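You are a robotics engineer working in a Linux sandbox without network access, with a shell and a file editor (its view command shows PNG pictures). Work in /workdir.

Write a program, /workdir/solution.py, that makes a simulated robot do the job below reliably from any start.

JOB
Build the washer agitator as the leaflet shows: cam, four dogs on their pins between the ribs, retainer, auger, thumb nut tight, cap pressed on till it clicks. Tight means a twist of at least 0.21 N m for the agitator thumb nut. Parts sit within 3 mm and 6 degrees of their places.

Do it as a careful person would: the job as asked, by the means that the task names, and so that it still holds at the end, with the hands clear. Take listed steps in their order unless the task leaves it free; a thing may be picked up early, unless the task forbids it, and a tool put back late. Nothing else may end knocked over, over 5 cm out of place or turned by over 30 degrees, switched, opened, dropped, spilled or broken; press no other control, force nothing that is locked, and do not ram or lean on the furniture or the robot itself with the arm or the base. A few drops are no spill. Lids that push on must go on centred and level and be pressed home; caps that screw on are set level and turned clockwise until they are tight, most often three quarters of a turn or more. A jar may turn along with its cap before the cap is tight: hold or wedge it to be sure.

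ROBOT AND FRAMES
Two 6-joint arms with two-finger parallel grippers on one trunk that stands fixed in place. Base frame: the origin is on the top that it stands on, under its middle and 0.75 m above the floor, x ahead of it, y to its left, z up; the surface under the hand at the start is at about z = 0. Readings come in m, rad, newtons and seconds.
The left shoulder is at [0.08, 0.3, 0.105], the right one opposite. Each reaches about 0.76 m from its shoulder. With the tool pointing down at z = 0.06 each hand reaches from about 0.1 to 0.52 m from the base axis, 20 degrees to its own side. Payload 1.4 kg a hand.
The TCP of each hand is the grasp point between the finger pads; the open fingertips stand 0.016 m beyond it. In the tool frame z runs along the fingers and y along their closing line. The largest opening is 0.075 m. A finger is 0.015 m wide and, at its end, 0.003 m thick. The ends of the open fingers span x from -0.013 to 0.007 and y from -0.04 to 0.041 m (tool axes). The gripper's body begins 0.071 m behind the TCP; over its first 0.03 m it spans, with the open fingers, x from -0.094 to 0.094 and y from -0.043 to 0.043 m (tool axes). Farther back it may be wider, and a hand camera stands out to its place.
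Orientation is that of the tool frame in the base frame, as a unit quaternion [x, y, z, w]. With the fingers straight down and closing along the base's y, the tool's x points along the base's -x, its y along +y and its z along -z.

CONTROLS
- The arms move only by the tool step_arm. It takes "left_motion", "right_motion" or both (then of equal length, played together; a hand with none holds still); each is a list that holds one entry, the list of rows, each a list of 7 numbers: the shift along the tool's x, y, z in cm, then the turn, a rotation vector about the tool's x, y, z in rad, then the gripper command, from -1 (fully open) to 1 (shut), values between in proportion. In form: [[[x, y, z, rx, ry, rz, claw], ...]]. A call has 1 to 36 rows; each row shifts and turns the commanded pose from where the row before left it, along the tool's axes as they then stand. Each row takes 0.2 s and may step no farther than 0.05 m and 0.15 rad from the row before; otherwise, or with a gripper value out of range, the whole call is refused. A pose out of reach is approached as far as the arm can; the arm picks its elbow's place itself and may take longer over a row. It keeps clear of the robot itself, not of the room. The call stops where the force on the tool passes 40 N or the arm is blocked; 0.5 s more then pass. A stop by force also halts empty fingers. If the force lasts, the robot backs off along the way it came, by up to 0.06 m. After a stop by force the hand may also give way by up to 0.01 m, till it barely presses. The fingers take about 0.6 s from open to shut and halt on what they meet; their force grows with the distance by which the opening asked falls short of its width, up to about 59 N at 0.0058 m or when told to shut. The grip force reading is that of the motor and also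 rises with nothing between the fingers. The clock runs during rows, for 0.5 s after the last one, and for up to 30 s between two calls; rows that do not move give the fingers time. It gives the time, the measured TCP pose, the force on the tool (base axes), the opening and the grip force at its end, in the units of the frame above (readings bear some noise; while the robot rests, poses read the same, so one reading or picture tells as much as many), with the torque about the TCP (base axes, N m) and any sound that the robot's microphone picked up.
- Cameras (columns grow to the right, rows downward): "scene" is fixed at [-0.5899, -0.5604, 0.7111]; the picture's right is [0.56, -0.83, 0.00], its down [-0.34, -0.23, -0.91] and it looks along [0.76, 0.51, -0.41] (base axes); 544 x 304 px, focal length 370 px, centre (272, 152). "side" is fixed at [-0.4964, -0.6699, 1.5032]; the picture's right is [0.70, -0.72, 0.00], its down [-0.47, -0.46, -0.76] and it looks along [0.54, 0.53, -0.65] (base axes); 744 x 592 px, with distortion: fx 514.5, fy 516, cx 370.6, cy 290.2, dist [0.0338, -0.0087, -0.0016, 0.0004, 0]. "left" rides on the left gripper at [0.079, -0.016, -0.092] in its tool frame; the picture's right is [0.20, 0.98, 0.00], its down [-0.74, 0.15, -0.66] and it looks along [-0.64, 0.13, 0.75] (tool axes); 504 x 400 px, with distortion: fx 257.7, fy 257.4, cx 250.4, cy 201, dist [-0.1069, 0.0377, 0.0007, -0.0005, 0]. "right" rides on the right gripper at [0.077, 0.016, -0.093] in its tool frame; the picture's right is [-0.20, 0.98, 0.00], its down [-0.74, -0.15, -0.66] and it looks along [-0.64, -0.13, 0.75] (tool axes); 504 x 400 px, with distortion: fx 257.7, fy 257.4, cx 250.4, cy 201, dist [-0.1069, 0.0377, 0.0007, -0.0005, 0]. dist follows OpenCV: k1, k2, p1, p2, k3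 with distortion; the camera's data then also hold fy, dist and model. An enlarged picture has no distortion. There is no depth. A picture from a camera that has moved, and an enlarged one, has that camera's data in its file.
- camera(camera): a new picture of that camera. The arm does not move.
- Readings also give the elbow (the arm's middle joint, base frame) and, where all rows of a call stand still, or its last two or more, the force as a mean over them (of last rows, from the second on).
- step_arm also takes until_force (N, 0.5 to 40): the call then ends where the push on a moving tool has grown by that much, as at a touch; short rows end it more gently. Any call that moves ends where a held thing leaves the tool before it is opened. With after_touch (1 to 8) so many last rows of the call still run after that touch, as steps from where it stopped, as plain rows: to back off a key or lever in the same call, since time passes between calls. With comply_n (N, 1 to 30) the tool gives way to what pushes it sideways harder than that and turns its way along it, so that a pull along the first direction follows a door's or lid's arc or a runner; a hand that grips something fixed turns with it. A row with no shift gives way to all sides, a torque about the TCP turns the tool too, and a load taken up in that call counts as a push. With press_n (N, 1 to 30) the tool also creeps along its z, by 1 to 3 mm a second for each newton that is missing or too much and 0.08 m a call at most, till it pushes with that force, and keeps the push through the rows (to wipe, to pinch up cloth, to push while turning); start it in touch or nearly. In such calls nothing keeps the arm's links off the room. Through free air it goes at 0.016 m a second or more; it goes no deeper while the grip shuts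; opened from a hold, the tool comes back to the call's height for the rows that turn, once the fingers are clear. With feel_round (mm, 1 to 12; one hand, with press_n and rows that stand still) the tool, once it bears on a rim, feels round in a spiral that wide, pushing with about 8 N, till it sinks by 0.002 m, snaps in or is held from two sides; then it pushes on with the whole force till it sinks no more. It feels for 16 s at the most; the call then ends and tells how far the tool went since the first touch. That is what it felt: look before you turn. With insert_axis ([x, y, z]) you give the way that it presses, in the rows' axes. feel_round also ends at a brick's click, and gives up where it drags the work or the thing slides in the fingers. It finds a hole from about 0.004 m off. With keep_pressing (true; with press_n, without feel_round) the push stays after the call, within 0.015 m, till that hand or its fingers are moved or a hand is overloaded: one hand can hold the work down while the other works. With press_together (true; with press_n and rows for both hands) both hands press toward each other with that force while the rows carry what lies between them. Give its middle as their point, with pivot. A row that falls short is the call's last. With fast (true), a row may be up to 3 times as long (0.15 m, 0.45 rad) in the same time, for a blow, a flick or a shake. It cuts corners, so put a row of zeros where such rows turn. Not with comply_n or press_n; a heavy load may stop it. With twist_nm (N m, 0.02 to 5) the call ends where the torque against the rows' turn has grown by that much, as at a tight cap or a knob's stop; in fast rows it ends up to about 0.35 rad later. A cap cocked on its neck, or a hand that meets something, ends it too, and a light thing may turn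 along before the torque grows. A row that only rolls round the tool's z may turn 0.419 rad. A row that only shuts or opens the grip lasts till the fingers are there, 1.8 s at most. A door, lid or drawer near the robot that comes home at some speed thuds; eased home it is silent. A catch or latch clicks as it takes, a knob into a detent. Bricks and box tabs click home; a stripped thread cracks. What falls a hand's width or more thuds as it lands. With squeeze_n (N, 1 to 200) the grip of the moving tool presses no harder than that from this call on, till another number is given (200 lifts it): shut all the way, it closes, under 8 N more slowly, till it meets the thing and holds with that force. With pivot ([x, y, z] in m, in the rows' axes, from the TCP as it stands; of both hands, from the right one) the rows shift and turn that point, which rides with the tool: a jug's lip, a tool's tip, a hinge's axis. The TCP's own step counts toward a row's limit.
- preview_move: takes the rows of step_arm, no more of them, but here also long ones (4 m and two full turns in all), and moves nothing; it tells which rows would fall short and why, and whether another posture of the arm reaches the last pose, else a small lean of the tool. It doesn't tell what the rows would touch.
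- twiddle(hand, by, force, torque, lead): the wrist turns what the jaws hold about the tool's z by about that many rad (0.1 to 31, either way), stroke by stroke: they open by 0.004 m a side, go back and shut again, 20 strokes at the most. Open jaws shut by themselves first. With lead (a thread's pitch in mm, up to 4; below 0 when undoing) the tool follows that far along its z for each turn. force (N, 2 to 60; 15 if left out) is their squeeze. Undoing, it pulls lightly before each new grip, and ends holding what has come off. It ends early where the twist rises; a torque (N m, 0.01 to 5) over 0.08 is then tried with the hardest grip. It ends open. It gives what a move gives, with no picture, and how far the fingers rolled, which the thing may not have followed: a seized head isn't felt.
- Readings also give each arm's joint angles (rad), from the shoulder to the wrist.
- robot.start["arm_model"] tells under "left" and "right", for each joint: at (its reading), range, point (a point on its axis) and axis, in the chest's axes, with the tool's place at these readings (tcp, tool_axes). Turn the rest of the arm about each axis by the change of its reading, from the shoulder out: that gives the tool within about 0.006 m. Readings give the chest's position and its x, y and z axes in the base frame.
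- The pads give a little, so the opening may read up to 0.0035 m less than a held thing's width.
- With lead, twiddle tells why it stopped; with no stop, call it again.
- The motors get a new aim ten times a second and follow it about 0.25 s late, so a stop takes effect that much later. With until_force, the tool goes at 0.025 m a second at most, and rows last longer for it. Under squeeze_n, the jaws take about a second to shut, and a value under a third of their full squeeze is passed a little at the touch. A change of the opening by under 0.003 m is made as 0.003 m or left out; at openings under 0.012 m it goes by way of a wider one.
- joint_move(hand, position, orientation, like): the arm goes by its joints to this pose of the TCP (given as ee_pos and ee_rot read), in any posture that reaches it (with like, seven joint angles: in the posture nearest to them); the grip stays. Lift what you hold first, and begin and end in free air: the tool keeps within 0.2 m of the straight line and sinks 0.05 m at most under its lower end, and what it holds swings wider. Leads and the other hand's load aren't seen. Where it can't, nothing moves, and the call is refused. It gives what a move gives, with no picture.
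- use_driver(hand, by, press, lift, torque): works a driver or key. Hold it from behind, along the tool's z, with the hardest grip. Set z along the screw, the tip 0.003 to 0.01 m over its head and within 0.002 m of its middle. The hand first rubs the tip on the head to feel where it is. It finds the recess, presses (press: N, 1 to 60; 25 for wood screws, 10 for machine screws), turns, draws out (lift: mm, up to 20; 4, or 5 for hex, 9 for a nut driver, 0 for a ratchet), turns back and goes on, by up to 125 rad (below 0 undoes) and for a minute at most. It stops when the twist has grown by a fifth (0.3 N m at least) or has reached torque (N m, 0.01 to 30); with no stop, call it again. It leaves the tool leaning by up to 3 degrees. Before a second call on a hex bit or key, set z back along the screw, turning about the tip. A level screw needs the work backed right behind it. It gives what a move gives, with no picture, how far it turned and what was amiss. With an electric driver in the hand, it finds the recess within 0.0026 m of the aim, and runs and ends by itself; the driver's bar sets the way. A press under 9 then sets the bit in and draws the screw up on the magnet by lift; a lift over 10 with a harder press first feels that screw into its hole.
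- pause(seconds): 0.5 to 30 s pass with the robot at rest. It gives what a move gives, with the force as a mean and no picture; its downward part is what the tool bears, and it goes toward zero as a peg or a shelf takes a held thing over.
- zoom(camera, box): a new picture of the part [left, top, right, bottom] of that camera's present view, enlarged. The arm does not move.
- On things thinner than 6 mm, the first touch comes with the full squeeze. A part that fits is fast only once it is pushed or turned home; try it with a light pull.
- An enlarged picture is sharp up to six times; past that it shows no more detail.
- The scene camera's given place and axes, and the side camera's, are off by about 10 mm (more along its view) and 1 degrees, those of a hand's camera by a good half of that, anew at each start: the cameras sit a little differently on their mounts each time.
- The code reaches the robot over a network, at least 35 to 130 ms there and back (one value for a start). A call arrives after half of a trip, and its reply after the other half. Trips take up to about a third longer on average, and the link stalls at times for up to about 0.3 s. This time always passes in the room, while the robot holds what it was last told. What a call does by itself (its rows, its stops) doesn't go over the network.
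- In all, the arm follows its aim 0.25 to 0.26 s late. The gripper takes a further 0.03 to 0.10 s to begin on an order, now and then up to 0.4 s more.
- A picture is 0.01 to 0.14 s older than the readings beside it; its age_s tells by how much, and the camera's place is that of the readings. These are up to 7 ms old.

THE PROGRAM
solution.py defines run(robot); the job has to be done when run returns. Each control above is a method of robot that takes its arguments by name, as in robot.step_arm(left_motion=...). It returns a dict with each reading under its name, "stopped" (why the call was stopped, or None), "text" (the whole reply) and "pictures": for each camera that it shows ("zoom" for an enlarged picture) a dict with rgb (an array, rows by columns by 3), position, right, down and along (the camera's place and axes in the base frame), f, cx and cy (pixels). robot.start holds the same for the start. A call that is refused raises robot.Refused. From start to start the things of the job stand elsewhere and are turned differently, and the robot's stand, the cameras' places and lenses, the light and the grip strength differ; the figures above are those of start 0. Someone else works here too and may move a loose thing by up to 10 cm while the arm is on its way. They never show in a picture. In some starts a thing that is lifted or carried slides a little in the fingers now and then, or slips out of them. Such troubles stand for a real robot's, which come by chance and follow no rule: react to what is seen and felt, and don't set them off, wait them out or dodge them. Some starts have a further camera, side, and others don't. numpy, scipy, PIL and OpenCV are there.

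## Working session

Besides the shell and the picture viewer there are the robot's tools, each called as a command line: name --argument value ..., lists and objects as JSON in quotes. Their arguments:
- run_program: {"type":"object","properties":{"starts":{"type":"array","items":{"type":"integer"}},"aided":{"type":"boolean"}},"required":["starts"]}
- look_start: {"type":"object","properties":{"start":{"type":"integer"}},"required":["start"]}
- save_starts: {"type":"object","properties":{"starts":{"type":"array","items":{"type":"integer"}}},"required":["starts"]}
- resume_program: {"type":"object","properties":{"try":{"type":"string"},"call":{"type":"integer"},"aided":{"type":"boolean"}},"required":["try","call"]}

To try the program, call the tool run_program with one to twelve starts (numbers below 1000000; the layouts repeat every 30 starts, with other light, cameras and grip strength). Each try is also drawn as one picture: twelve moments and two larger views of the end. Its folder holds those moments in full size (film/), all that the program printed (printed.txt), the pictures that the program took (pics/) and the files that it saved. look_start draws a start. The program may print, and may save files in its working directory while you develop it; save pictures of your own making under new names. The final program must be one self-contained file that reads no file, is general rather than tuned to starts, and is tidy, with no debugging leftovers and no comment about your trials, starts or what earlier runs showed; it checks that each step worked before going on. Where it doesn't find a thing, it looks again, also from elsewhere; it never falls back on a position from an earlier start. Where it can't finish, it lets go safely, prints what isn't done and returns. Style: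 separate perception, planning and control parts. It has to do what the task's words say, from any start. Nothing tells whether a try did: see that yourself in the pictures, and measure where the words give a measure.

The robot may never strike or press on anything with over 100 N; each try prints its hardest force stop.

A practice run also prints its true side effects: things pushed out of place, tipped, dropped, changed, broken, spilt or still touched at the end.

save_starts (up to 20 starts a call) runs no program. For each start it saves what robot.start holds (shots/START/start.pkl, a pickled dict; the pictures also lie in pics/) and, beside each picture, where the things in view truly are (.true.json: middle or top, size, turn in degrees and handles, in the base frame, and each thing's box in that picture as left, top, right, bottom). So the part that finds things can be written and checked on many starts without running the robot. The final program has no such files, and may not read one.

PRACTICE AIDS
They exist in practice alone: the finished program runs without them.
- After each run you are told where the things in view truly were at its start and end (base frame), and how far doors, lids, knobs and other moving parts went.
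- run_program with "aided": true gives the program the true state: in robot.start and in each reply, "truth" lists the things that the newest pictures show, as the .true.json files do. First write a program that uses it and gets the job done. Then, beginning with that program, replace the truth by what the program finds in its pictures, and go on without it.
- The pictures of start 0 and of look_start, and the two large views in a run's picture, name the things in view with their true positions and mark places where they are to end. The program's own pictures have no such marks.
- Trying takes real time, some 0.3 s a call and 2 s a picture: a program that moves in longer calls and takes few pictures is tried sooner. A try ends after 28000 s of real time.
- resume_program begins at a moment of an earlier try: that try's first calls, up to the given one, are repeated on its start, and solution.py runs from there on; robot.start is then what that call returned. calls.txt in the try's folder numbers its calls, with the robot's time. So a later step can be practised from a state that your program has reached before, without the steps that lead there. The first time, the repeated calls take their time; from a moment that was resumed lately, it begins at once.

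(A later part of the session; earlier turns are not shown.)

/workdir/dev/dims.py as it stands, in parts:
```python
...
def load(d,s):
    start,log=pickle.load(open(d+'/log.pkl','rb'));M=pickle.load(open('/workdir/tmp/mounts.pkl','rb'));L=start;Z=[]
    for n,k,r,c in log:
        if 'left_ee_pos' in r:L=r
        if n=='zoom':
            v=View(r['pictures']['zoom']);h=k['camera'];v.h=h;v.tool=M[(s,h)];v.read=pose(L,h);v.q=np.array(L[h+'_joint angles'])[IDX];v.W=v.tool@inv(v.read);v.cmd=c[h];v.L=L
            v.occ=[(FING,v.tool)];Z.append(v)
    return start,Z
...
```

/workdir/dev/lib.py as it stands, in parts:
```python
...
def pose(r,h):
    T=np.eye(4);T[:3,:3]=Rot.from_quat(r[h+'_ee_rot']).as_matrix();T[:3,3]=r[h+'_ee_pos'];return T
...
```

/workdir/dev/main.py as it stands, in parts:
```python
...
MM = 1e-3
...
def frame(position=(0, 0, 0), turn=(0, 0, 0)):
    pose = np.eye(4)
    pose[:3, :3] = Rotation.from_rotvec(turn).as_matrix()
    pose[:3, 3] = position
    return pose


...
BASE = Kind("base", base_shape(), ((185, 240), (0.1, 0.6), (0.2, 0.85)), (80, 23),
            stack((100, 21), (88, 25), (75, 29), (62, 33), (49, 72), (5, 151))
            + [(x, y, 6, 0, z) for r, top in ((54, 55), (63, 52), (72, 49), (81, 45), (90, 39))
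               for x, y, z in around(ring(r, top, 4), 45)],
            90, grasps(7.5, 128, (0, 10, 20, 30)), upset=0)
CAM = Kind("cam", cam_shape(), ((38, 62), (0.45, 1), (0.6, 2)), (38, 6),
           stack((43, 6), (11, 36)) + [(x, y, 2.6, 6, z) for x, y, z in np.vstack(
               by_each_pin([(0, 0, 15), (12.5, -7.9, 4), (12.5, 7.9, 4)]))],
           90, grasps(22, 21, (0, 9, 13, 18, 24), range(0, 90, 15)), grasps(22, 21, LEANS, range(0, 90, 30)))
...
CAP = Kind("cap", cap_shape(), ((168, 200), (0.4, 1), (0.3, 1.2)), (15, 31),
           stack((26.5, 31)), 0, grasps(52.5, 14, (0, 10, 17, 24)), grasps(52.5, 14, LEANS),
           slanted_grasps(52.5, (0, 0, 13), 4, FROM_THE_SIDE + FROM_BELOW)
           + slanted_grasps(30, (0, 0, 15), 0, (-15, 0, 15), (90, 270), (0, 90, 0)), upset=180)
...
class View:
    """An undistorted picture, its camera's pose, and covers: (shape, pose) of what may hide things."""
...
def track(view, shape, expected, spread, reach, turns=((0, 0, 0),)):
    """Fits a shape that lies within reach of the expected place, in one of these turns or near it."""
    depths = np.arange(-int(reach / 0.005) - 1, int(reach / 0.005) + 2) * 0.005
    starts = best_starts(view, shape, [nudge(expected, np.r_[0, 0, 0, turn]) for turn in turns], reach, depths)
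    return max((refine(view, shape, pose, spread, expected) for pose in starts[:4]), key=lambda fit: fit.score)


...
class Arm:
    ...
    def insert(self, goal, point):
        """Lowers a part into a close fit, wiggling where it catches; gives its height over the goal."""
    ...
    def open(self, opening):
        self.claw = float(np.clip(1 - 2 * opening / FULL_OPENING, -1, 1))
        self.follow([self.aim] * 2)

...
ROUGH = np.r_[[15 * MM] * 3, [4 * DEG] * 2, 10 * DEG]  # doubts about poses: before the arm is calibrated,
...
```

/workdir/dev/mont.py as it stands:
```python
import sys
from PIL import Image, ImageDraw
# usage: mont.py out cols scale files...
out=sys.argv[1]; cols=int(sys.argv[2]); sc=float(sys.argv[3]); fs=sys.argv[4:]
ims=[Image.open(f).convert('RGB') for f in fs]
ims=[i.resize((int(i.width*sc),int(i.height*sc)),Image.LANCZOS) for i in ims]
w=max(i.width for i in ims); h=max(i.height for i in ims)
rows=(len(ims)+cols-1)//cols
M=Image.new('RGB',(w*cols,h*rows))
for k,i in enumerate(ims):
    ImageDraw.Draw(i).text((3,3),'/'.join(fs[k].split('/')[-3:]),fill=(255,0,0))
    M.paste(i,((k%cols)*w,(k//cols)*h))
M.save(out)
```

run_program --starts '[156,157,158,159,160,161,162,163,164,165,166,167]'

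```text
start 156: the program ran to its end; ended at 1082 s after 766 calls; force stops 0; side effects: none; picture: runs/047_start156/film.png
truly, at the start (base frame, m): agitator base middle [0.206, -0.095, 0.076], turned -83.0 degrees; agitator cam middle [0.276, 0.353, 0.026], turned -90.0 degrees; agitator dog middle [0.373, 0.373, 0.015], turned 0.0 degrees; agitator dog middle [0.373, 0.321, 0.015], turned 0.0 degrees; agitator dog middle [0.373, 0.269, 0.015], turned 0.0 degrees; agitator dog middle [0.355, 0.222, 0.015], turned 3.0 degrees; dog retainer middle [0.276, 0.237, 0.017], turned -90.0 degrees; agitator auger middle [0.327, -0.347, 0.05], turned -75.0 degrees; agitator thumb nut middle [0.305, -0.454, 0.016], turned 73.0 degrees; agitator cap middle [0.398, -0.444, 0.024], turned -75.0 degrees; dog parts board middle [0.32, 0.295, 0.006], turned -90.0 degrees; auger parts board middle [0.337, -0.386, 0.006], turned -75.0 degrees; dish sponge middle [0.586, 0.265, 0.016]; spray bottle trigger middle [0.599, -0.348, 0.225], turned to -0.0 degrees (shut 0.0, open 20.0); spray bottle middle [0.635, -0.355, 0.135], turned -11.0 degrees; carrot top middle [0.591, -0.493, 0.012], turned -143.0 degrees
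truly, at the end (base frame, m): agitator base middle [0.206, -0.095, 0.076], turned -83.0 degrees; agitator cam middle [0.206, -0.096, 0.09], turned 128.0 degrees; agitator dog middle [0.183, -0.076, 0.085], turned -158.0 degrees; agitator dog middle [0.186, -0.12, 0.085], turned -68.0 degrees; agitator dog middle [0.227, -0.072, 0.085], turned 112.0 degrees; agitator dog middle [0.23, -0.116, 0.085], turned 23.0 degrees; dog retainer middle [0.207, -0.096, 0.102], turned -110.0 degrees; agitator auger middle [0.207, -0.095, 0.1], turned -114.0 degrees; agitator thumb nut middle [0.206, -0.095, 0.15], turned -111.0 degrees; agitator cap middle [0.207, -0.095, 0.15], turned -18.0 degrees; auger parts board middle [0.337, -0.386, 0.006], turned -75.0 degrees; dog parts board middle [0.32, 0.295, 0.006], turned -90.0 degrees; spray bottle trigger middle [0.599, -0.348, 0.225], turned to -0.0 degrees (shut 0.0, open 20.0); dish sponge middle [0.586, 0.265, 0.016]; spray bottle middle [0.635, -0.355, 0.135], turned -11.0 degrees; carrot top middle [0.591, -0.493, 0.012], turned -143.0 degrees
truly, parts that move: spray bottle trigger turns from 0 (shut) to 20 (open) degrees: -0 at the start, -0 to -0 on the way, -0 at the end; pizza box left back ear turns from 90 (shut) to 0 (open) degrees: 0 at the start, 0 to 0 on the way, 0 at the end; pizza box lid turns from 90 (shut) to 0 (open) degrees: 0 at the start, 0 to 0 on the way, 0 at the end
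The agitator is built.

start 157: the program ran to its end; ended at 1259 s after 835 calls; force stops 0; side effects: none; picture: runs/047_start157/film.png
truly, at the start (base frame, m): agitator base middle [0.243, -0.13, 0.076], turned -101.0 degrees; agitator cam middle [0.291, 0.244, 0.026], turned 8.0 degrees; agitator dog middle [0.373, 0.273, 0.015], turned 0.0 degrees; agitator dog middle [0.373, 0.221, 0.015], turned 0.0 degrees; agitator dog middle [0.378, 0.188, 0.015], turned 154.0 degrees; agitator dog middle [0.373, 0.117, 0.015], turned 0.0 degrees; dog retainer middle [0.276, 0.137, 0.017], turned -90.0 degrees; agitator auger middle [0.319, -0.405, 0.05], turned -85.0 degrees; agitator thumb nut middle [0.287, -0.523, 0.016], turned -85.0 degrees; agitator cap middle [0.374, -0.512, 0.024], turned -85.0 degrees; auger parts board middle [0.323, -0.445, 0.006], turned -85.0 degrees; dog parts board middle [0.32, 0.195, 0.006], turned -90.0 degrees; dish sponge middle [0.641, 0.16, 0.016]; spray bottle trigger middle [0.567, -0.451, 0.225], turned to -0.0 degrees (shut 0.0, open 20.0); carrot top middle [0.563, -0.586, 0.012], turned -140.0 degrees; spray bottle middle [0.604, -0.446, 0.135], turned 9.0 degrees
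truly, at the end (base frame, m): agitator base middle [0.243, -0.129, 0.076], turned -101.0 degrees; agitator cam middle [0.243, -0.129, 0.09], turned 3.0 degrees; agitator dog middle [0.273, -0.121, 0.085], turned 78.0 degrees; agitator dog middle [0.251, -0.159, 0.085], turned -13.0 degrees; agitator dog middle [0.235, -0.099, 0.085], turned 167.0 degrees; dog retainer middle [0.242, -0.129, 0.102], turned -104.0 degrees; agitator auger middle [0.243, -0.129, 0.1], turned 50.0 degrees; agitator thumb nut middle [0.243, -0.129, 0.15], turned 14.0 degrees; agitator cap middle [0.243, -0.129, 0.15], turned -52.0 degrees; auger parts board middle [0.323, -0.445, 0.006], turned -85.0 degrees; dog parts board middle [0.32, 0.195, 0.006], turned -90.0 degrees; spray bottle trigger middle [0.567, -0.451, 0.225], turned to -0.0 degrees (shut 0.0, open 20.0); spray bottle middle [0.604, -0.446, 0.135], turned 9.0 degrees; washing machine agitator leaflet middle [0.576, -0.167, 0.133], turned -84.0 degrees; carrot top middle [0.563, -0.586, 0.012], turned -140.0 degrees; scrap saucer middle [0.58, -0.606, 0.01], turned 10.0 degrees
truly, parts that move: spray bottle trigger turns from 0 (shut) to 20 (open) degrees: -0 at the start, -0 to -0 on the way, -0 at the end
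Trying to fit the cam: the right arm was stopped: stopped in row 5 (right hand): the held thing left the tool; the commanded pose is now the measured one.
Trying to fit dog 2: the dog is not where it was.
The agitator is built.

start 158: the program ran to its end; ended at 1139 s after 760 calls; force stops 0; side effects: none; picture: runs/047_start158/film.png
truly, at the start (base frame, m): agitator base middle [0.254, -0.152, 0.076], turned 81.0 degrees; agitator cam middle [0.232, 0.287, 0.026], turned -81.0 degrees; agitator dog middle [0.324, 0.323, 0.015], turned 9.0 degrees; agitator dog middle [0.332, 0.272, 0.015], turned 9.0 degrees; agitator dog middle [0.341, 0.22, 0.015], turned 9.0 degrees; agitator dog middle [0.368, 0.158, 0.015], turned 66.0 degrees; dog retainer middle [0.251, 0.173, 0.017], turned -81.0 degrees; agitator auger middle [0.305, -0.368, 0.05], turned -90.0 degrees; agitator thumb nut middle [0.262, -0.482, 0.016], turned -90.0 degrees; agitator cap middle [0.35, -0.479, 0.024], turned -90.0 degrees; dog parts board middle [0.285, 0.237, 0.006], turned -81.0 degrees; auger parts board middle [0.305, -0.408, 0.006], turned -90.0 degrees; dish sponge middle [0.578, 0.248, 0.016]; spray bottle middle [0.587, -0.391, 0.135], turned 23.0 degrees; spray bottle trigger middle [0.553, -0.405, 0.225], turned to -0.0 degrees (shut 0.0, open 20.0); washing machine agitator leaflet middle [0.533, -0.035, 0.133], turned -91.0 degrees
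truly, at the end (base frame, m): agitator base middle [0.254, -0.152, 0.076], turned 81.0 degrees; agitator cam middle [0.254, -0.152, 0.09], turned -158.0 degrees; agitator dog middle [0.237, -0.126, 0.085], turned -172.0 degrees; agitator dog middle [0.228, -0.17, 0.085], turned -83.0 degrees; agitator dog middle [0.28, -0.134, 0.085], turned 96.0 degrees; agitator dog middle [0.272, -0.178, 0.085], turned 9.0 degrees; dog retainer middle [0.254, -0.152, 0.102], turned -78.0 degrees; agitator auger middle [0.254, -0.152, 0.1], turned -102.0 degrees; agitator thumb nut middle [0.254, -0.152, 0.15], turned -95.0 degrees; agitator cap middle [0.254, -0.152, 0.15], turned -65.0 degrees; auger parts board middle [0.305, -0.408, 0.006], turned -90.0 degrees; dog parts board middle [0.285, 0.237, 0.006], turned -81.0 degrees; spray bottle trigger middle [0.553, -0.405, 0.225], turned to -0.0 degrees (shut 0.0, open 20.0); spray bottle middle [0.587, -0.391, 0.135], turned 23.0 degrees; dish sponge middle [0.578, 0.248, 0.016]; carrot top middle [0.553, -0.534, 0.012], turned -162.0 degrees
truly, parts that move: spray bottle trigger turns from 0 (shut) to 20 (open) degrees: -0 at the start, -0 to -0 on the way, -0 at the end
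Trying to fit the cam: the cam is not where it was.
The agitator is built.

start 159: the program ran to its end; ended at 1136 s after 807 calls; force stops 0; side effects: none; picture: runs/047_start159/film.png
truly, at the start (base frame, m): agitator base middle [0.214, -0.082, 0.076], turned 112.0 degrees; agitator cam middle [0.279, 0.29, 0.026], turned -81.0 degrees; agitator dog middle [0.371, 0.324, 0.015], turned 9.0 degrees; agitator dog middle [0.379, 0.273, 0.015], turned 9.0 degrees; agitator dog middle [0.396, 0.233, 0.015], turned 61.0 degrees; agitator dog middle [0.395, 0.17, 0.015], turned 9.0 degrees; dog retainer middle [0.296, 0.175, 0.017], turned -81.0 degrees; agitator auger middle [0.349, -0.376, 0.05], turned -115.0 degrees; agitator thumb nut middle [0.26, -0.46, 0.016], turned -115.0 degrees; agitator cap middle [0.341, -0.496, 0.024], turned -115.0 degrees; dog parts board middle [0.331, 0.239, 0.006], turned -81.0 degrees; auger parts board middle [0.332, -0.412, 0.006], turned -115.0 degrees; spray bottle trigger middle [0.584, -0.383, 0.225], turned to -0.0 degrees (shut 0.0, open 20.0); spray bottle middle [0.62, -0.39, 0.135], turned -11.0 degrees; dish sponge middle [0.62, 0.233, 0.016]; washing machine agitator leaflet middle [0.598, -0.083, 0.133], turned -90.0 degrees
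truly, at the end (base frame, m): agitator base middle [0.243, -0.141, 0.076], turned 112.0 degrees; agitator cam middle [0.242, -0.141, 0.09], turned -92.0 degrees; agitator dog middle [0.273, -0.136, 0.085], turned 72.0 degrees; agitator dog middle [0.247, -0.172, 0.085], turned -19.0 degrees; agitator dog middle [0.238, -0.11, 0.085], turned 161.0 degrees; agitator dog middle [0.211, -0.146, 0.085], turned -109.0 degrees; dog retainer middle [0.242, -0.14, 0.102], turned -146.0 degrees; agitator auger middle [0.243, -0.141, 0.1], turned -87.0 degrees; agitator thumb nut middle [0.243, -0.141, 0.15], turned -23.0 degrees; agitator cap middle [0.243, -0.141, 0.15], turned -47.0 degrees; auger parts board middle [0.332, -0.412, 0.006], turned -115.0 degrees; dog parts board middle [0.331, 0.239, 0.006], turned -81.0 degrees; spray bottle trigger middle [0.584, -0.383, 0.225], turned to -0.0 degrees (shut 0.0, open 20.0); spray bottle middle [0.62, -0.39, 0.135], turned -11.0 degrees; carrot top middle [0.585, -0.512, 0.012], turned -151.0 degrees; dish sponge middle [0.62, 0.233, 0.016]
truly, parts that move: spray bottle trigger turns from 0 (shut) to 20 (open) degrees: -0 at the start, -0 to -0 on the way, -0 at the end
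The agitator is built.

start 160: the program ran to its end; ended at 1076 s after 761 calls; force stops 0; side effects: none; picture: runs/047_start160/film.png
truly, at the start (base frame, m): agitator base middle [0.258, -0.102, 0.076], turned 129.0 degrees; agitator cam middle [0.299, 0.254, 0.026], turned -91.0 degrees; agitator dog middle [0.384, 0.272, 0.015], turned -16.0 degrees; agitator dog middle [0.396, 0.22, 0.015], turned -1.0 degrees; agitator dog middle [0.395, 0.168, 0.015], turned -1.0 degrees; agitator dog middle [0.397, 0.129, 0.015], turned -15.0 degrees; dog retainer middle [0.298, 0.138, 0.017], turned -91.0 degrees; agitator auger middle [0.288, -0.438, 0.05], turned -79.0 degrees; agitator thumb nut middle [0.266, -0.558, 0.016], turned -79.0 degrees; agitator cap middle [0.352, -0.539, 0.024], turned -79.0 degrees; dog parts board middle [0.342, 0.195, 0.006], turned -91.0 degrees; spray bottle trigger middle [0.537, -0.423, 0.225], turned to -0.0 degrees (shut 0.0, open 20.0); spray bottle middle [0.57, -0.439, 0.135], turned -26.0 degrees; auger parts board middle [0.295, -0.477, 0.006], turned -79.0 degrees; washing machine agitator leaflet middle [0.595, -0.151, 0.133], turned -92.0 degrees; dish sponge middle [0.639, 0.156, 0.016]
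truly, at the end (base frame, m): agitator base middle [0.258, -0.102, 0.076], turned 129.0 degrees; agitator cam middle [0.258, -0.102, 0.09], turned 130.0 degrees; agitator dog middle [0.233, -0.083, 0.085], turned -155.0 degrees; agitator dog middle [0.283, -0.121, 0.085], turned 24.0 degrees; agitator dog middle [0.239, -0.126, 0.085], turned -65.0 degrees; agitator dog middle [0.277, -0.077, 0.085], turned 114.0 degrees; dog retainer middle [0.257, -0.101, 0.102], turned -111.0 degrees; agitator auger middle [0.258, -0.102, 0.1], turned 69.0 degrees; agitator thumb nut middle [0.258, -0.102, 0.15], turned 21.0 degrees; agitator cap middle [0.258, -0.102, 0.15], turned -22.0 degrees; auger parts board middle [0.295, -0.477, 0.006], turned -79.0 degrees; dog parts board middle [0.342, 0.195, 0.006], turned -91.0 degrees; spray bottle trigger middle [0.537, -0.423, 0.225], turned to -0.0 degrees (shut 0.0, open 20.0); spray bottle middle [0.57, -0.439, 0.135], turned -26.0 degrees; washing machine agitator leaflet middle [0.595, -0.151, 0.133], turned -92.0 degrees; carrot top middle [0.54, -0.623, 0.012], turned -159.0 degrees
truly, parts that move: spray bottle trigger turns from 0 (shut) to 20 (open) degrees: -0 at the start, -0 to -0 on the way, -0 at the end
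The agitator is built.

start 161: the program ran to its end; ended at 1163 s after 851 calls; force stops 0; side effects: none; picture: runs/047_start161/film.png
truly, at the start (base frame, m): agitator base middle [0.225, -0.112, 0.076], turned -175.0 degrees; agitator cam middle [0.276, 0.253, 0.026], turned -90.0 degrees; agitator dog middle [0.373, 0.273, 0.015], turned 0.0 degrees; agitator dog middle [0.374, 0.222, 0.015], turned 86.0 degrees; agitator dog middle [0.373, 0.169, 0.015], turned 0.0 degrees; agitator dog middle [0.373, 0.117, 0.015], turned 0.0 degrees; dog retainer middle [0.276, 0.137, 0.017], turned -90.0 degrees; agitator auger middle [0.309, -0.406, 0.05], turned -60.0 degrees; agitator thumb nut middle [0.329, -0.526, 0.016], turned -60.0 degrees; agitator cap middle [0.404, -0.48, 0.024], turned -60.0 degrees; auger parts board middle [0.33, -0.44, 0.006], turned -60.0 degrees; dog parts board middle [0.32, 0.195, 0.006], turned -90.0 degrees; dish sponge middle [0.615, 0.147, 0.016]; spray bottle trigger middle [0.535, -0.437, 0.225], turned to -0.0 degrees (shut 0.0, open 20.0); spray bottle middle [0.571, -0.445, 0.135], turned -12.0 degrees; carrot top middle [0.583, -0.597, 0.012], turned -140.0 degrees
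truly, at the end (base frame, m): agitator base middle [0.225, -0.112, 0.076], turned -175.0 degrees; agitator cam middle [0.225, -0.112, 0.09], turned -56.0 degrees; agitator dog middle [0.247, -0.09, 0.085], turned 108.0 degrees; agitator dog middle [0.248, -0.134, 0.085], turned 18.0 degrees; agitator dog middle [0.202, -0.09, 0.085], turned -163.0 degrees; agitator dog middle [0.203, -0.134, 0.085], turned -73.0 degrees; dog retainer middle [0.224, -0.112, 0.102], turned -87.0 degrees; agitator auger middle [0.226, -0.111, 0.1], turned -40.0 degrees; agitator cap middle [0.226, -0.111, 0.15], turned -8.0 degrees; auger parts board middle [0.33, -0.44, 0.006], turned -60.0 degrees; dog parts board middle [0.32, 0.195, 0.006], turned -90.0 degrees; spray bottle trigger middle [0.535, -0.437, 0.225], turned to -0.0 degrees (shut 0.0, open 20.0); spray bottle middle [0.571, -0.445, 0.135], turned -12.0 degrees; washing machine agitator leaflet middle [0.595, -0.15, 0.133], turned -90.0 degrees; carrot top middle [0.583, -0.597, 0.012], turned -140.0 degrees; dish sponge middle [0.615, 0.147, 0.016]
truly, parts that move: spray bottle trigger turns from 0 (shut) to 20 (open) degrees: -0 at the start, -0 to -0 on the way, -0 at the end
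The agitator is built.

start 162: the program ran to its end; ended at 1092 s after 786 calls; force stops 0; side effects: none; picture: runs/047_start162/film.png
truly, at the start (base frame, m): agitator base middle [0.204, -0.081, 0.076], turned 86.0 degrees; agitator cam middle [0.258, 0.314, 0.026], turned 16.0 degrees; agitator dog middle [0.347, 0.309, 0.015], turned 126.0 degrees; agitator dog middle [0.337, 0.274, 0.015], turned -7.0 degrees; agitator dog middle [0.331, 0.222, 0.015], turned -7.0 degrees; agitator dog middle [0.324, 0.171, 0.015], turned -7.0 degrees; dog retainer middle [0.254, 0.198, 0.017], turned -6.0 degrees; agitator auger middle [0.312, -0.394, 0.05], turned -97.0 degrees; agitator thumb nut middle [0.276, -0.484, 0.016], turned -15.0 degrees; agitator cap middle [0.342, -0.511, 0.024], turned -97.0 degrees; auger parts board middle [0.307, -0.434, 0.006], turned -97.0 degrees; dog parts board middle [0.281, 0.254, 0.006], turned -97.0 degrees; dish sponge middle [0.558, 0.237, 0.016]; spray bottle trigger middle [0.501, -0.377, 0.225], turned to -0.0 degrees (shut 0.0, open 20.0); carrot top middle [0.514, -0.517, 0.012], turned -151.0 degrees; spray bottle middle [0.534, -0.394, 0.135], turned -27.0 degrees
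truly, at the end (base frame, m): agitator base middle [0.204, -0.081, 0.076], turned 86.0 degrees; agitator cam middle [0.204, -0.081, 0.09], turned 120.0 degrees; agitator dog middle [0.183, -0.058, 0.085], turned -166.0 degrees; agitator dog middle [0.227, -0.06, 0.085], turned 106.0 degrees; agitator dog middle [0.179, -0.102, 0.085], turned -78.0 degrees; agitator dog middle [0.224, -0.104, 0.085], turned 17.0 degrees; dog retainer middle [0.203, -0.081, 0.102], turned -2.0 degrees; agitator auger middle [0.204, -0.081, 0.1], turned 56.0 degrees; agitator thumb nut middle [0.204, -0.081, 0.15], turned -15.0 degrees; agitator cap middle [0.204, -0.081, 0.15], turned -16.0 degrees; auger parts board middle [0.307, -0.434, 0.006], turned -97.0 degrees; dog parts board middle [0.281, 0.254, 0.006], turned -97.0 degrees; spray bottle trigger middle [0.501, -0.377, 0.225], turned to -0.0 degrees (shut 0.0, open 20.0); spray bottle middle [0.534, -0.394, 0.135], turned -27.0 degrees; carrot top middle [0.514, -0.517, 0.012], turned -151.0 degrees; dish sponge middle [0.558, 0.237, 0.016]
truly, parts that move: spray bottle trigger turns from 0 (shut) to 20 (open) degrees: -0 at the start, -0 to -0 on the way, -0 at the end
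The agitator is built.

start 163: the program ran to its end; ended at 1153 s after 778 calls; force stops 0; side effects: none; picture: runs/047_start163/film.png
truly, at the start (base frame, m): agitator base middle [0.222, -0.084, 0.076], turned -111.0 degrees; agitator cam middle [0.276, 0.353, 0.026], turned -90.0 degrees; agitator dog middle [0.373, 0.373, 0.015], turned 0.0 degrees; agitator dog middle [0.373, 0.321, 0.015], turned 0.0 degrees; agitator dog middle [0.373, 0.269, 0.015], turned 0.0 degrees; agitator dog middle [0.379, 0.234, 0.015], turned -176.0 degrees; dog retainer middle [0.296, 0.248, 0.017], turned 79.0 degrees; agitator auger middle [0.304, -0.345, 0.05], turned -88.0 degrees; agitator thumb nut middle [0.264, -0.461, 0.016], turned -88.0 degrees; agitator cap middle [0.352, -0.455, 0.024], turned -88.0 degrees; dog parts board middle [0.32, 0.295, 0.006], turned -90.0 degrees; dish sponge middle [0.57, 0.257, 0.016]; spray bottle trigger middle [0.537, -0.319, 0.225], turned to -0.0 degrees (shut 0.0, open 20.0); spray bottle middle [0.574, -0.319, 0.135], turned 0.0 degrees; auger parts board middle [0.306, -0.385, 0.006], turned -88.0 degrees; washing machine agitator leaflet middle [0.546, -0.054, 0.133], turned -89.0 degrees
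truly, at the end (base frame, m): agitator base middle [0.222, -0.084, 0.076], turned -112.0 degrees; agitator cam middle [0.221, -0.085, 0.09], turned 98.0 degrees; agitator dog middle [0.191, -0.096, 0.085], turned -97.0 degrees; agitator dog middle [0.211, -0.056, 0.085], turned 173.0 degrees; agitator dog middle [0.232, -0.114, 0.085], turned -5.0 degrees; agitator dog middle [0.251, -0.074, 0.085], turned 84.0 degrees; dog retainer middle [0.221, -0.085, 0.102], turned 57.0 degrees; agitator auger middle [0.222, -0.084, 0.1], turned -127.0 degrees; agitator thumb nut middle [0.222, -0.084, 0.15], turned -93.0 degrees; agitator cap middle [0.222, -0.084, 0.15], turned -69.0 degrees; auger parts board middle [0.306, -0.385, 0.006], turned -88.0 degrees; dog parts board middle [0.32, 0.295, 0.006], turned -90.0 degrees; spray bottle trigger middle [0.537, -0.319, 0.225], turned to -0.0 degrees (shut 0.0, open 20.0); spray bottle middle [0.574, -0.319, 0.135], turned 0.0 degrees; carrot top middle [0.53, -0.46, 0.012], turned -159.0 degrees; celery stub middle [0.524, -0.501, 0.012], turned -39.0 degrees
truly, parts that move: spray bottle trigger turns from 0 (shut) to 20 (open) degrees: -0 at the start, -0 to -0 on the way, -0 at the end
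Trying to fit dog 1: the dog is not where it was.
The agitator is built.

start 164: the program ran to its end; ended at 1187 s after 815 calls; force stops 0; side effects: none; picture: runs/047_start164/film.png
truly, at the start (base frame, m): agitator base middle [0.205, -0.094, 0.076], turned 174.0 degrees; agitator cam middle [0.226, 0.353, 0.026], turned -90.0 degrees; agitator dog middle [0.323, 0.373, 0.015], turned 0.0 degrees; agitator dog middle [0.323, 0.321, 0.015], turned 0.0 degrees; agitator dog middle [0.337, 0.283, 0.015], turned 41.0 degrees; agitator dog middle [0.323, 0.217, 0.015], turned 0.0 degrees; dog retainer middle [0.226, 0.237, 0.017], turned -90.0 degrees; agitator auger middle [0.294, -0.359, 0.05], turned -104.0 degrees; agitator thumb nut middle [0.224, -0.459, 0.016], turned -104.0 degrees; agitator cap middle [0.31, -0.478, 0.024], turned -104.0 degrees; auger parts board middle [0.284, -0.398, 0.006], turned -104.0 degrees; dog parts board middle [0.27, 0.295, 0.006], turned -90.0 degrees; dish sponge middle [0.57, 0.296, 0.016]; spray bottle trigger middle [0.458, -0.352, 0.225], turned to -0.0 degrees (shut 0.0, open 20.0); spray bottle middle [0.494, -0.36, 0.135], turned -12.0 degrees; carrot top middle [0.54, -0.486, 0.012], turned -158.0 degrees
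truly, at the end (base frame, m): agitator base middle [0.204, -0.094, 0.076], turned 174.0 degrees; dog retainer middle [0.203, -0.094, 0.102], turned -61.0 degrees; agitator auger middle [0.204, -0.093, 0.1], turned 70.0 degrees; agitator cap middle [0.204, -0.093, 0.15], turned 37.0 degrees; spray bottle trigger middle [0.458, -0.352, 0.225], turned to -0.0 degrees (shut 0.0, open 20.0); auger parts board middle [0.284, -0.398, 0.006], turned -104.0 degrees; dog parts board middle [0.27, 0.295, 0.006], turned -90.0 degrees; spray bottle middle [0.494, -0.36, 0.135], turned -12.0 degrees; carrot top middle [0.54, -0.486, 0.012], turned -158.0 degrees; dish sponge middle [0.57, 0.296, 0.016]; celery stub middle [0.535, -0.528, 0.012], turned -38.0 degrees; scrap saucer middle [0.55, -0.509, 0.01], turned -8.0 degrees; lemon peel middle [0.574, -0.513, 0.013], turned 82.0 degrees; washing machine agitator leaflet middle [0.514, -0.005, 0.133], turned -87.0 degrees
truly, parts that move: spray bottle trigger turns from 0 (shut) to 20 (open) degrees: -0 at the start, -0 to -0 on the way, -0 at the end
Trying to fit the retainer: the retainer is not where it was.
The agitator is built.

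start 165: the program ran to its end; ended at 1095 s after 767 calls; force stops 0; side effects: none; picture: runs/047_start165/film.png
truly, at the start (base frame, m): agitator base middle [0.283, -0.106, 0.076], turned -94.0 degrees; agitator cam middle [0.276, 0.353, 0.026], turned -90.0 degrees; agitator dog middle [0.373, 0.373, 0.015], turned 0.0 degrees; agitator dog middle [0.373, 0.321, 0.015], turned 0.0 degrees; agitator dog middle [0.362, 0.287, 0.015], turned 29.0 degrees; agitator dog middle [0.373, 0.217, 0.015], turned 0.0 degrees; dog retainer middle [0.276, 0.237, 0.017], turned -90.0 degrees; agitator auger middle [0.348, -0.36, 0.05], turned -81.0 degrees; agitator thumb nut middle [0.321, -0.479, 0.016], turned -81.0 degrees; agitator cap middle [0.408, -0.464, 0.024], turned -81.0 degrees; dog parts board middle [0.32, 0.295, 0.006], turned -90.0 degrees; auger parts board middle [0.354, -0.399, 0.006], turned -81.0 degrees; spray bottle trigger middle [0.597, -0.323, 0.225], turned to -0.0 degrees (shut 0.0, open 20.0); spray bottle middle [0.632, -0.334, 0.135], turned -16.0 degrees; dish sponge middle [0.628, 0.267, 0.016]; carrot top middle [0.567, -0.496, 0.012], turned -142.0 degrees
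truly, at the end (base frame, m): agitator base middle [0.283, -0.106, 0.076], turned -94.0 degrees; agitator cam middle [0.283, -0.106, 0.09], turned -37.0 degrees; agitator dog middle [0.297, -0.078, 0.085], turned 128.0 degrees; agitator dog middle [0.255, -0.092, 0.085], turned -142.0 degrees; agitator dog middle [0.311, -0.119, 0.085], turned 38.0 degrees; agitator dog middle [0.27, -0.134, 0.085], turned -52.0 degrees; dog retainer middle [0.283, -0.106, 0.102], turned -133.0 degrees; agitator auger middle [0.283, -0.106, 0.1], turned -94.0 degrees; agitator thumb nut middle [0.283, -0.106, 0.15], turned 33.0 degrees; agitator cap middle [0.283, -0.106, 0.15], turned -43.0 degrees; dog parts board middle [0.32, 0.295, 0.006], turned -90.0 degrees; auger parts board middle [0.354, -0.399, 0.006], turned -81.0 degrees; spray bottle trigger middle [0.597, -0.323, 0.225], turned to -0.0 degrees (shut 0.0, open 20.0); carrot top middle [0.567, -0.496, 0.012], turned -142.0 degrees; spray bottle middle [0.632, -0.334, 0.135], turned -16.0 degrees; celery stub middle [0.573, -0.538, 0.012], turned -22.0 degrees
truly, parts that move: spray bottle trigger turns from 0 (shut) to 20 (open) degrees: -0 at the start, -0 to -0 on the way, -0 at the end; pizza box left side turns from 90 (shut) to 0 (open) degrees: 0 at the start, 0 to 0 on the way, 0 at the end; pizza box left back ear turns from 90 (shut) to 0 (open) degrees: 0 at the start, 0 to 0 on the way, 0 at the end; pizza box left front ear turns from 90 (shut) to 0 (open) degrees: -0 at the start, -0 to -0 on the way, -0 at the end; pizza box lid turns from 90 (shut) to 0 (open) degrees: 0 at the start, 0 to 0 on the way, 0 at the end
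The agitator is built.

start 166: the program ran to its end; ended at 1121 s after 769 calls; force stops 0; side effects: none; picture: runs/047_start166/film.png
truly, at the start (base frame, m): agitator base middle [0.296, -0.204, 0.076], turned -95.0 degrees; agitator cam middle [0.276, 0.253, 0.026], turned -90.0 degrees; agitator dog middle [0.373, 0.273, 0.015], turned 0.0 degrees; agitator dog middle [0.373, 0.221, 0.015], turned 0.0 degrees; agitator dog middle [0.373, 0.169, 0.015], turned 0.0 degrees; agitator dog middle [0.373, 0.117, 0.015], turned 0.0 degrees; dog retainer middle [0.276, 0.137, 0.017], turned -90.0 degrees; agitator auger middle [0.282, -0.451, 0.05], turned -75.0 degrees; agitator thumb nut middle [0.268, -0.572, 0.016], turned -75.0 degrees; agitator cap middle [0.353, -0.548, 0.024], turned -75.0 degrees; dog parts board middle [0.32, 0.195, 0.006], turned -90.0 degrees; dish sponge middle [0.567, 0.19, 0.016]; washing machine agitator leaflet middle [0.586, -0.134, 0.133], turned -87.0 degrees; auger parts board middle [0.292, -0.489, 0.006], turned -75.0 degrees; spray bottle middle [0.613, -0.444, 0.135], turned -27.0 degrees; carrot top middle [0.539, -0.618, 0.012], turned -170.0 degrees
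truly, at the end (base frame, m): agitator base middle [0.358, -0.13, 0.076], turned -93.0 degrees; agitator cam middle [0.359, -0.13, 0.09], turned -150.0 degrees; agitator dog middle [0.338, -0.107, 0.085], turned -167.0 degrees; agitator dog middle [0.382, -0.109, 0.085], turned 104.0 degrees; agitator dog middle [0.38, -0.154, 0.085], turned 15.0 degrees; agitator dog middle [0.335, -0.151, 0.085], turned -76.0 degrees; dog retainer middle [0.359, -0.131, 0.102], turned -120.0 degrees; agitator auger middle [0.359, -0.13, 0.1], turned -92.0 degrees; agitator thumb nut middle [0.358, -0.13, 0.15], turned -43.0 degrees; agitator cap middle [0.359, -0.13, 0.15], turned -44.0 degrees; auger parts board middle [0.292, -0.489, 0.006], turned -75.0 degrees; dog parts board middle [0.32, 0.195, 0.006], turned -90.0 degrees; spray bottle trigger middle [0.58, -0.427, 0.225], turned to -0.0 degrees (shut 0.0, open 20.0); spray bottle middle [0.613, -0.444, 0.135], turned -27.0 degrees; dish sponge middle [0.567, 0.19, 0.016]; washing machine agitator leaflet middle [0.586, -0.134, 0.133], turned -87.0 degrees
truly, parts that move: spray bottle trigger turns from 0 (shut) to 20 (open) degrees: -0 at the start, -0 to -0 on the way, -0 at the end
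The agitator is built.

start 167: the program ran to its end; ended at 1124 s after 752 calls; force stops 0; side effects: none; picture: runs/047_start167/film.png
truly, at the start (base frame, m): agitator base middle [0.241, -0.086, 0.076], turned -70.0 degrees; agitator cam middle [0.276, 0.353, 0.026], turned -90.0 degrees; agitator dog middle [0.373, 0.373, 0.015], turned 0.0 degrees; agitator dog middle [0.373, 0.321, 0.015], turned 0.0 degrees; agitator dog middle [0.393, 0.268, 0.015], turned -114.0 degrees; agitator dog middle [0.373, 0.217, 0.015], turned 0.0 degrees; dog retainer middle [0.276, 0.237, 0.017], turned -90.0 degrees; agitator auger middle [0.298, -0.367, 0.05], turned -71.0 degrees; agitator thumb nut middle [0.289, -0.477, 0.016], turned 147.0 degrees; agitator cap middle [0.377, -0.458, 0.024], turned -71.0 degrees; dog parts board middle [0.32, 0.295, 0.006], turned -90.0 degrees; spray bottle middle [0.57, -0.33, 0.135], turned 25.0 degrees; spray bottle trigger middle [0.537, -0.345, 0.225], turned to -0.0 degrees (shut 0.0, open 20.0); auger parts board middle [0.311, -0.405, 0.006], turned -71.0 degrees; dish sponge middle [0.572, 0.279, 0.016]; carrot top middle [0.553, -0.529, 0.012], turned -165.0 degrees
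truly, at the end (base frame, m): agitator base middle [0.242, -0.086, 0.076], turned -70.0 degrees; agitator cam middle [0.242, -0.086, 0.09], turned 36.0 degrees; agitator dog middle [0.219, -0.066, 0.085], turned -159.0 degrees; agitator dog middle [0.222, -0.11, 0.085], turned -70.0 degrees; agitator dog middle [0.263, -0.063, 0.085], turned 111.0 degrees; agitator dog middle [0.265, -0.107, 0.085], turned 21.0 degrees; dog retainer middle [0.243, -0.087, 0.102], turned -116.0 degrees; agitator auger middle [0.242, -0.086, 0.1], turned -88.0 degrees; agitator thumb nut middle [0.242, -0.086, 0.15], turned 142.0 degrees; agitator cap middle [0.242, -0.086, 0.15], turned -34.0 degrees; auger parts board middle [0.311, -0.405, 0.006], turned -71.0 degrees; dog parts board middle [0.32, 0.295, 0.006], turned -90.0 degrees; spray bottle trigger middle [0.537, -0.345, 0.225], turned to -0.0 degrees (shut 0.0, open 20.0); spray bottle middle [0.57, -0.33, 0.135], turned 25.0 degrees; dish sponge middle [0.572, 0.279, 0.016]; carrot top middle [0.553, -0.529, 0.012], turned -165.0 degrees
truly, parts that move: spray bottle trigger turns from 0 (shut) to 20 (open) degrees: -0 at the start, -0 to -0 on the way, -0 at the end; pizza box left side turns from 90 (shut) to 0 (open) degrees: 0 at the start, 0 to 0 on the way, 0 at the end; pizza box left back ear turns from 90 (shut) to 0 (open) degrees: 0 at the start, 0 to 0 on the way, 0 at the end; pizza box left front ear turns from 90 (shut) to 0 (open) degrees: -0 at the start, -0 to -0 on the way, -0 at the end
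The agitator is built.
```

```bash
cd /workdir; md5sum solution.py; cat > dev/lastpics.py <<'EOF'
"""offline: for a run, the last picture with four dogs on the cam and the last one of the nut before the cap; base places"""
import sys,json,glob,os;sys.path.insert(0,'/workdir/dev')
from main import *
from PIL import Image
def views(run):
    for f in sorted(glob.glob('/workdir/runs/%s/pics/*_zoom.png'%run)):
        j=json.load(open(f[:-3]+'json'));j['rgb']=np.array(Image.open(f).convert('RGB'))
        yield f,View(j,frame(j['position'],Rotation.from_matrix(np.transpose([j['right'],j['down'],j['along']])).as_rotvec()))
def share(v,k):low,high=np.array(k.colour,np.float32).T;return cv2.inRange(v.colours,low,high).mean()/255
for run in sys.argv[1:]:
    V=list(views(run));n=lambda f:int(os.path.basename(f).split('_')[0])
    print(run,'cam pics',[n(f) for f,v in V if share(v,CAM)>.1][-8:],'last',[(n(f),round(share(v,CAP),2)) for f,v in V[-16:]])
EOF
python3 dev/lastpics.py 047_start157 047_start161 047_start164 | sed 's/np.float64//g'
python3 - <<'EOF'
import sys,json,glob;sys.path.insert(0,'/workdir/dev')
from main import *
from PIL import Image
for run,places in(('047_start159',[(.214,-.082),(.243,-.141)]),('047_start166',[(.296,-.204),(.358,-.13)])):
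    for f in sorted(glob.glob('/workdir/runs/%s/pics/*_zoom.png'%run))[:9]:
        j=json.load(open(f[:-3]+'json'));j['rgb']=np.array(Image.open(f).convert('RGB'))
        v=View(j,frame(j['position'],Rotation.from_matrix(np.transpose([j['right'],j['down'],j['along']])).as_rotvec()))
        fit=max((track(v,BASE.shape[:1],frame((*p,0)),ROUGH,25*MM) for p in places),key=lambda f:f.score)
        print(run[-3:],f[-12:-9],'%.2f'%fit.score,(fit.pose[:2,3]*1e3).round(),end=' | ')
    print()
EOF
```

```text
1e6a066560c00d0cd1a2519054549856  solution.py
047_start157 cam pics [529, 535, 542, 545, 546, 556, 557, 573] last [(793, (0.0)), (802, (0.0)), (812, (0.0)), (838, (0.0)), (839, (0.01)), (842, (0.21)), (849, (0.26)), (851, (0.25)), (853, (0.08)), (857, (0.26)), (858, (0.07)), (871, (0.31)), (872, (0.09)), (875, (0.29)), (889, (0.29)), (890, (0.09))]
047_start161 cam pics [546, 555, 556, 560, 561, 570, 571, 591] last [(802, (0.0)), (809, (0.0)), (818, (0.0)), (841, (0.0)), (842, (0.01)), (845, (0.18)), (853, (0.27)), (855, (0.25)), (861, (0.08)), (863, (0.24)), (864, (0.07)), (880, (0.31)), (881, (0.09)), (884, (0.29)), (904, (0.29)), (905, (0.09))]
047_start164 cam pics [444, 447, 448, 463, 464, 465, 466, 525] last [(762, (0.0)), (769, (0.0)), (776, (0.0)), (807, (0.0)), (808, (0.0)), (811, (0.18)), (818, (0.29)), (820, (0.25)), (822, (0.08)), (826, (0.25)), (827, (0.07)), (850, (0.31)), (851, (0.09)), (854, (0.29)), (865, (0.29)), (866, (0.09))]
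159 008 0.71 [223. -85.] | 159 009 0.73 [223. -85.] | 159 010 0.73 [223. -85.] | 159 012 0.62 [ 241. -123.] | 159 016 0.69 [ 244. -127.] | 159 017 0.65 [ 244. -127.] | 159 018 0.66 [ 244. -127.] | 159 020 0.79 [ 251. -149.] | 159 023 0.78 [ 250. -137.] | 
166 008 0.67 [ 292. -199.] | 166 009 0.69 [ 292. -199.] | 166 010 0.70 [ 292. -199.] | 166 013 0.79 [ 348. -118.] | 166 016 0.58 [ 350. -118.] | 166 017 0.60 [ 350. -118.] | 166 018 0.60 [ 349. -118.] | 166 020 0.60 [ 350. -118.] | 166 023 0.80 [ 350. -143.] | 
```

```bash
cd /workdir && md5sum solution.py && wc -l solution.py && ls runs | tail -15 && python3 dev/mont.py tmp/m.png 3 0.9 runs/047_start157/pics/557_zoom.png runs/047_start157/pics/838_zoom.png runs/047_start161/pics/571_zoom.png runs/047_start161/pics/841_zoom.png runs/047_start164/pics/466_zoom.png runs/047_start164/pics/807_zoom.png
```

```text
1e6a066560c00d0cd1a2519054549856  solution.py
2041 solution.py
045_start154
045_start155
046_start155
047_start156
047_start157
047_start158
047_start159
047_start160
047_start161
047_start162
047_start163
047_start164
047_start165
047_start166
047_start167
```

View /workdir/tmp/m.png

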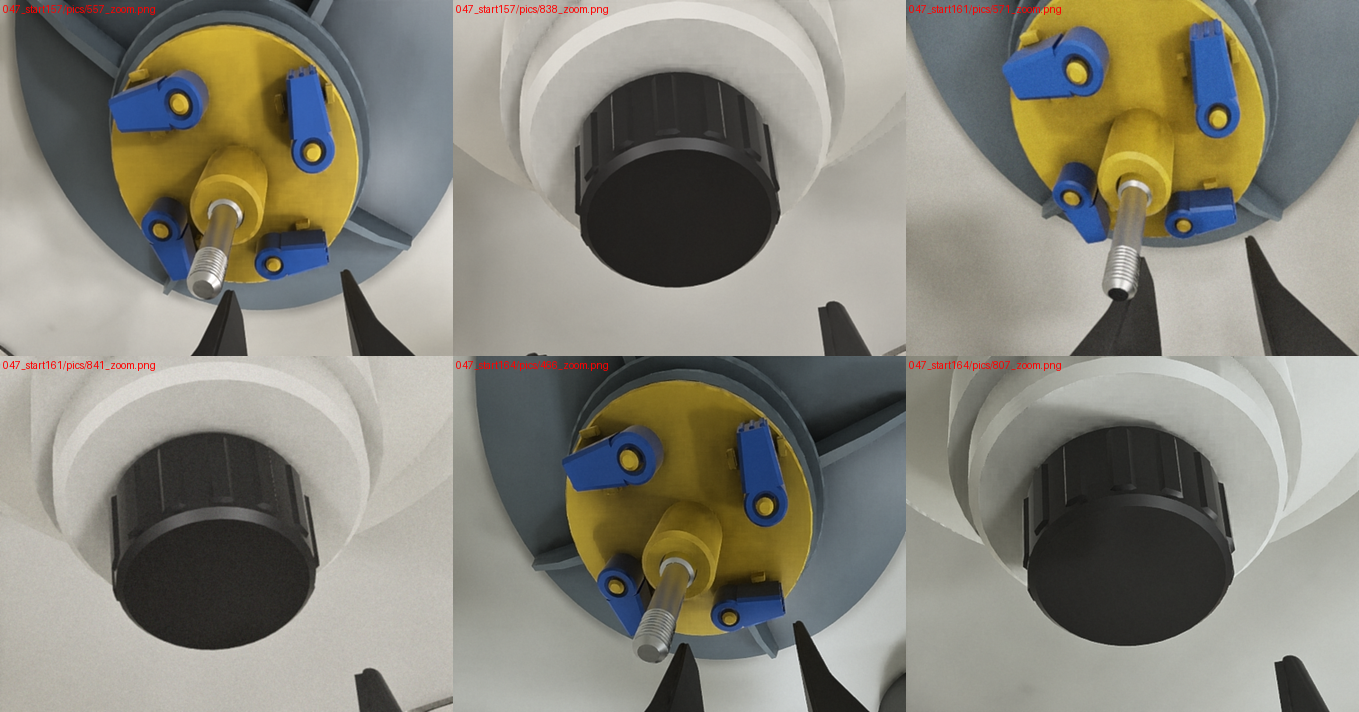

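```bash
cd /workdir && python3 dev/dogpics.py 047_start157 .243 -.129 550 580; echo ----; python3 dev/dogpics.py 047_start164 .204 -.094 460 530; echo ----; for s in 157 161 164; do echo == $s; cat runs/047_start$s/printed.txt; done
```

```text
556 cam 0.63 az  78:  -0.5 (0.75) | az 168:  -0.0 (0.69) | az-102:  -0.5 (0.74) | az -12:  -1.9 (0.71)
557 cam 0.63 az  78:  -0.6 (0.75) | az 168:   0.2 (0.66) | az-102:  -0.6 (0.74) | az -12:  -1.8 (0.71)
573 cam 0.52 az-102:  -0.6 (0.75) | az -12:  -1.7 (0.76)
----
464 cam 0.65 az 122:  -0.3 (0.75) | az-148:   0.0 (0.69) | az -58:  -0.4 (0.74) | az  32:   0.5 (0.71)
465 cam 0.63 az 122:  -0.4 (0.72) | az-148:  -0.2 (0.69) | az -58:  -0.4 (0.75) | az  32:   0.5 (0.71)
466 cam 0.63 az 122:  -0.4 (0.72) | az-148:  -0.1 (0.70) | az -58:  -0.4 (0.75) | az  32:   0.5 (0.71)
525 cam 0.57 az-149:   0.1 (0.71) | az -59:  -0.4 (0.66) | az  31:   0.7 (0.56)
----
== 157
Trying to fit the cam: the right arm was stopped: stopped in row 5 (right hand): the held thing left the tool; the commanded pose is now the measured one.
Trying to fit dog 2: the dog is not where it was.
The agitator is built.
== 161
The agitator is built.
== 164
Trying to fit the retainer: the retainer is not where it was.
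The agitator is built.
```

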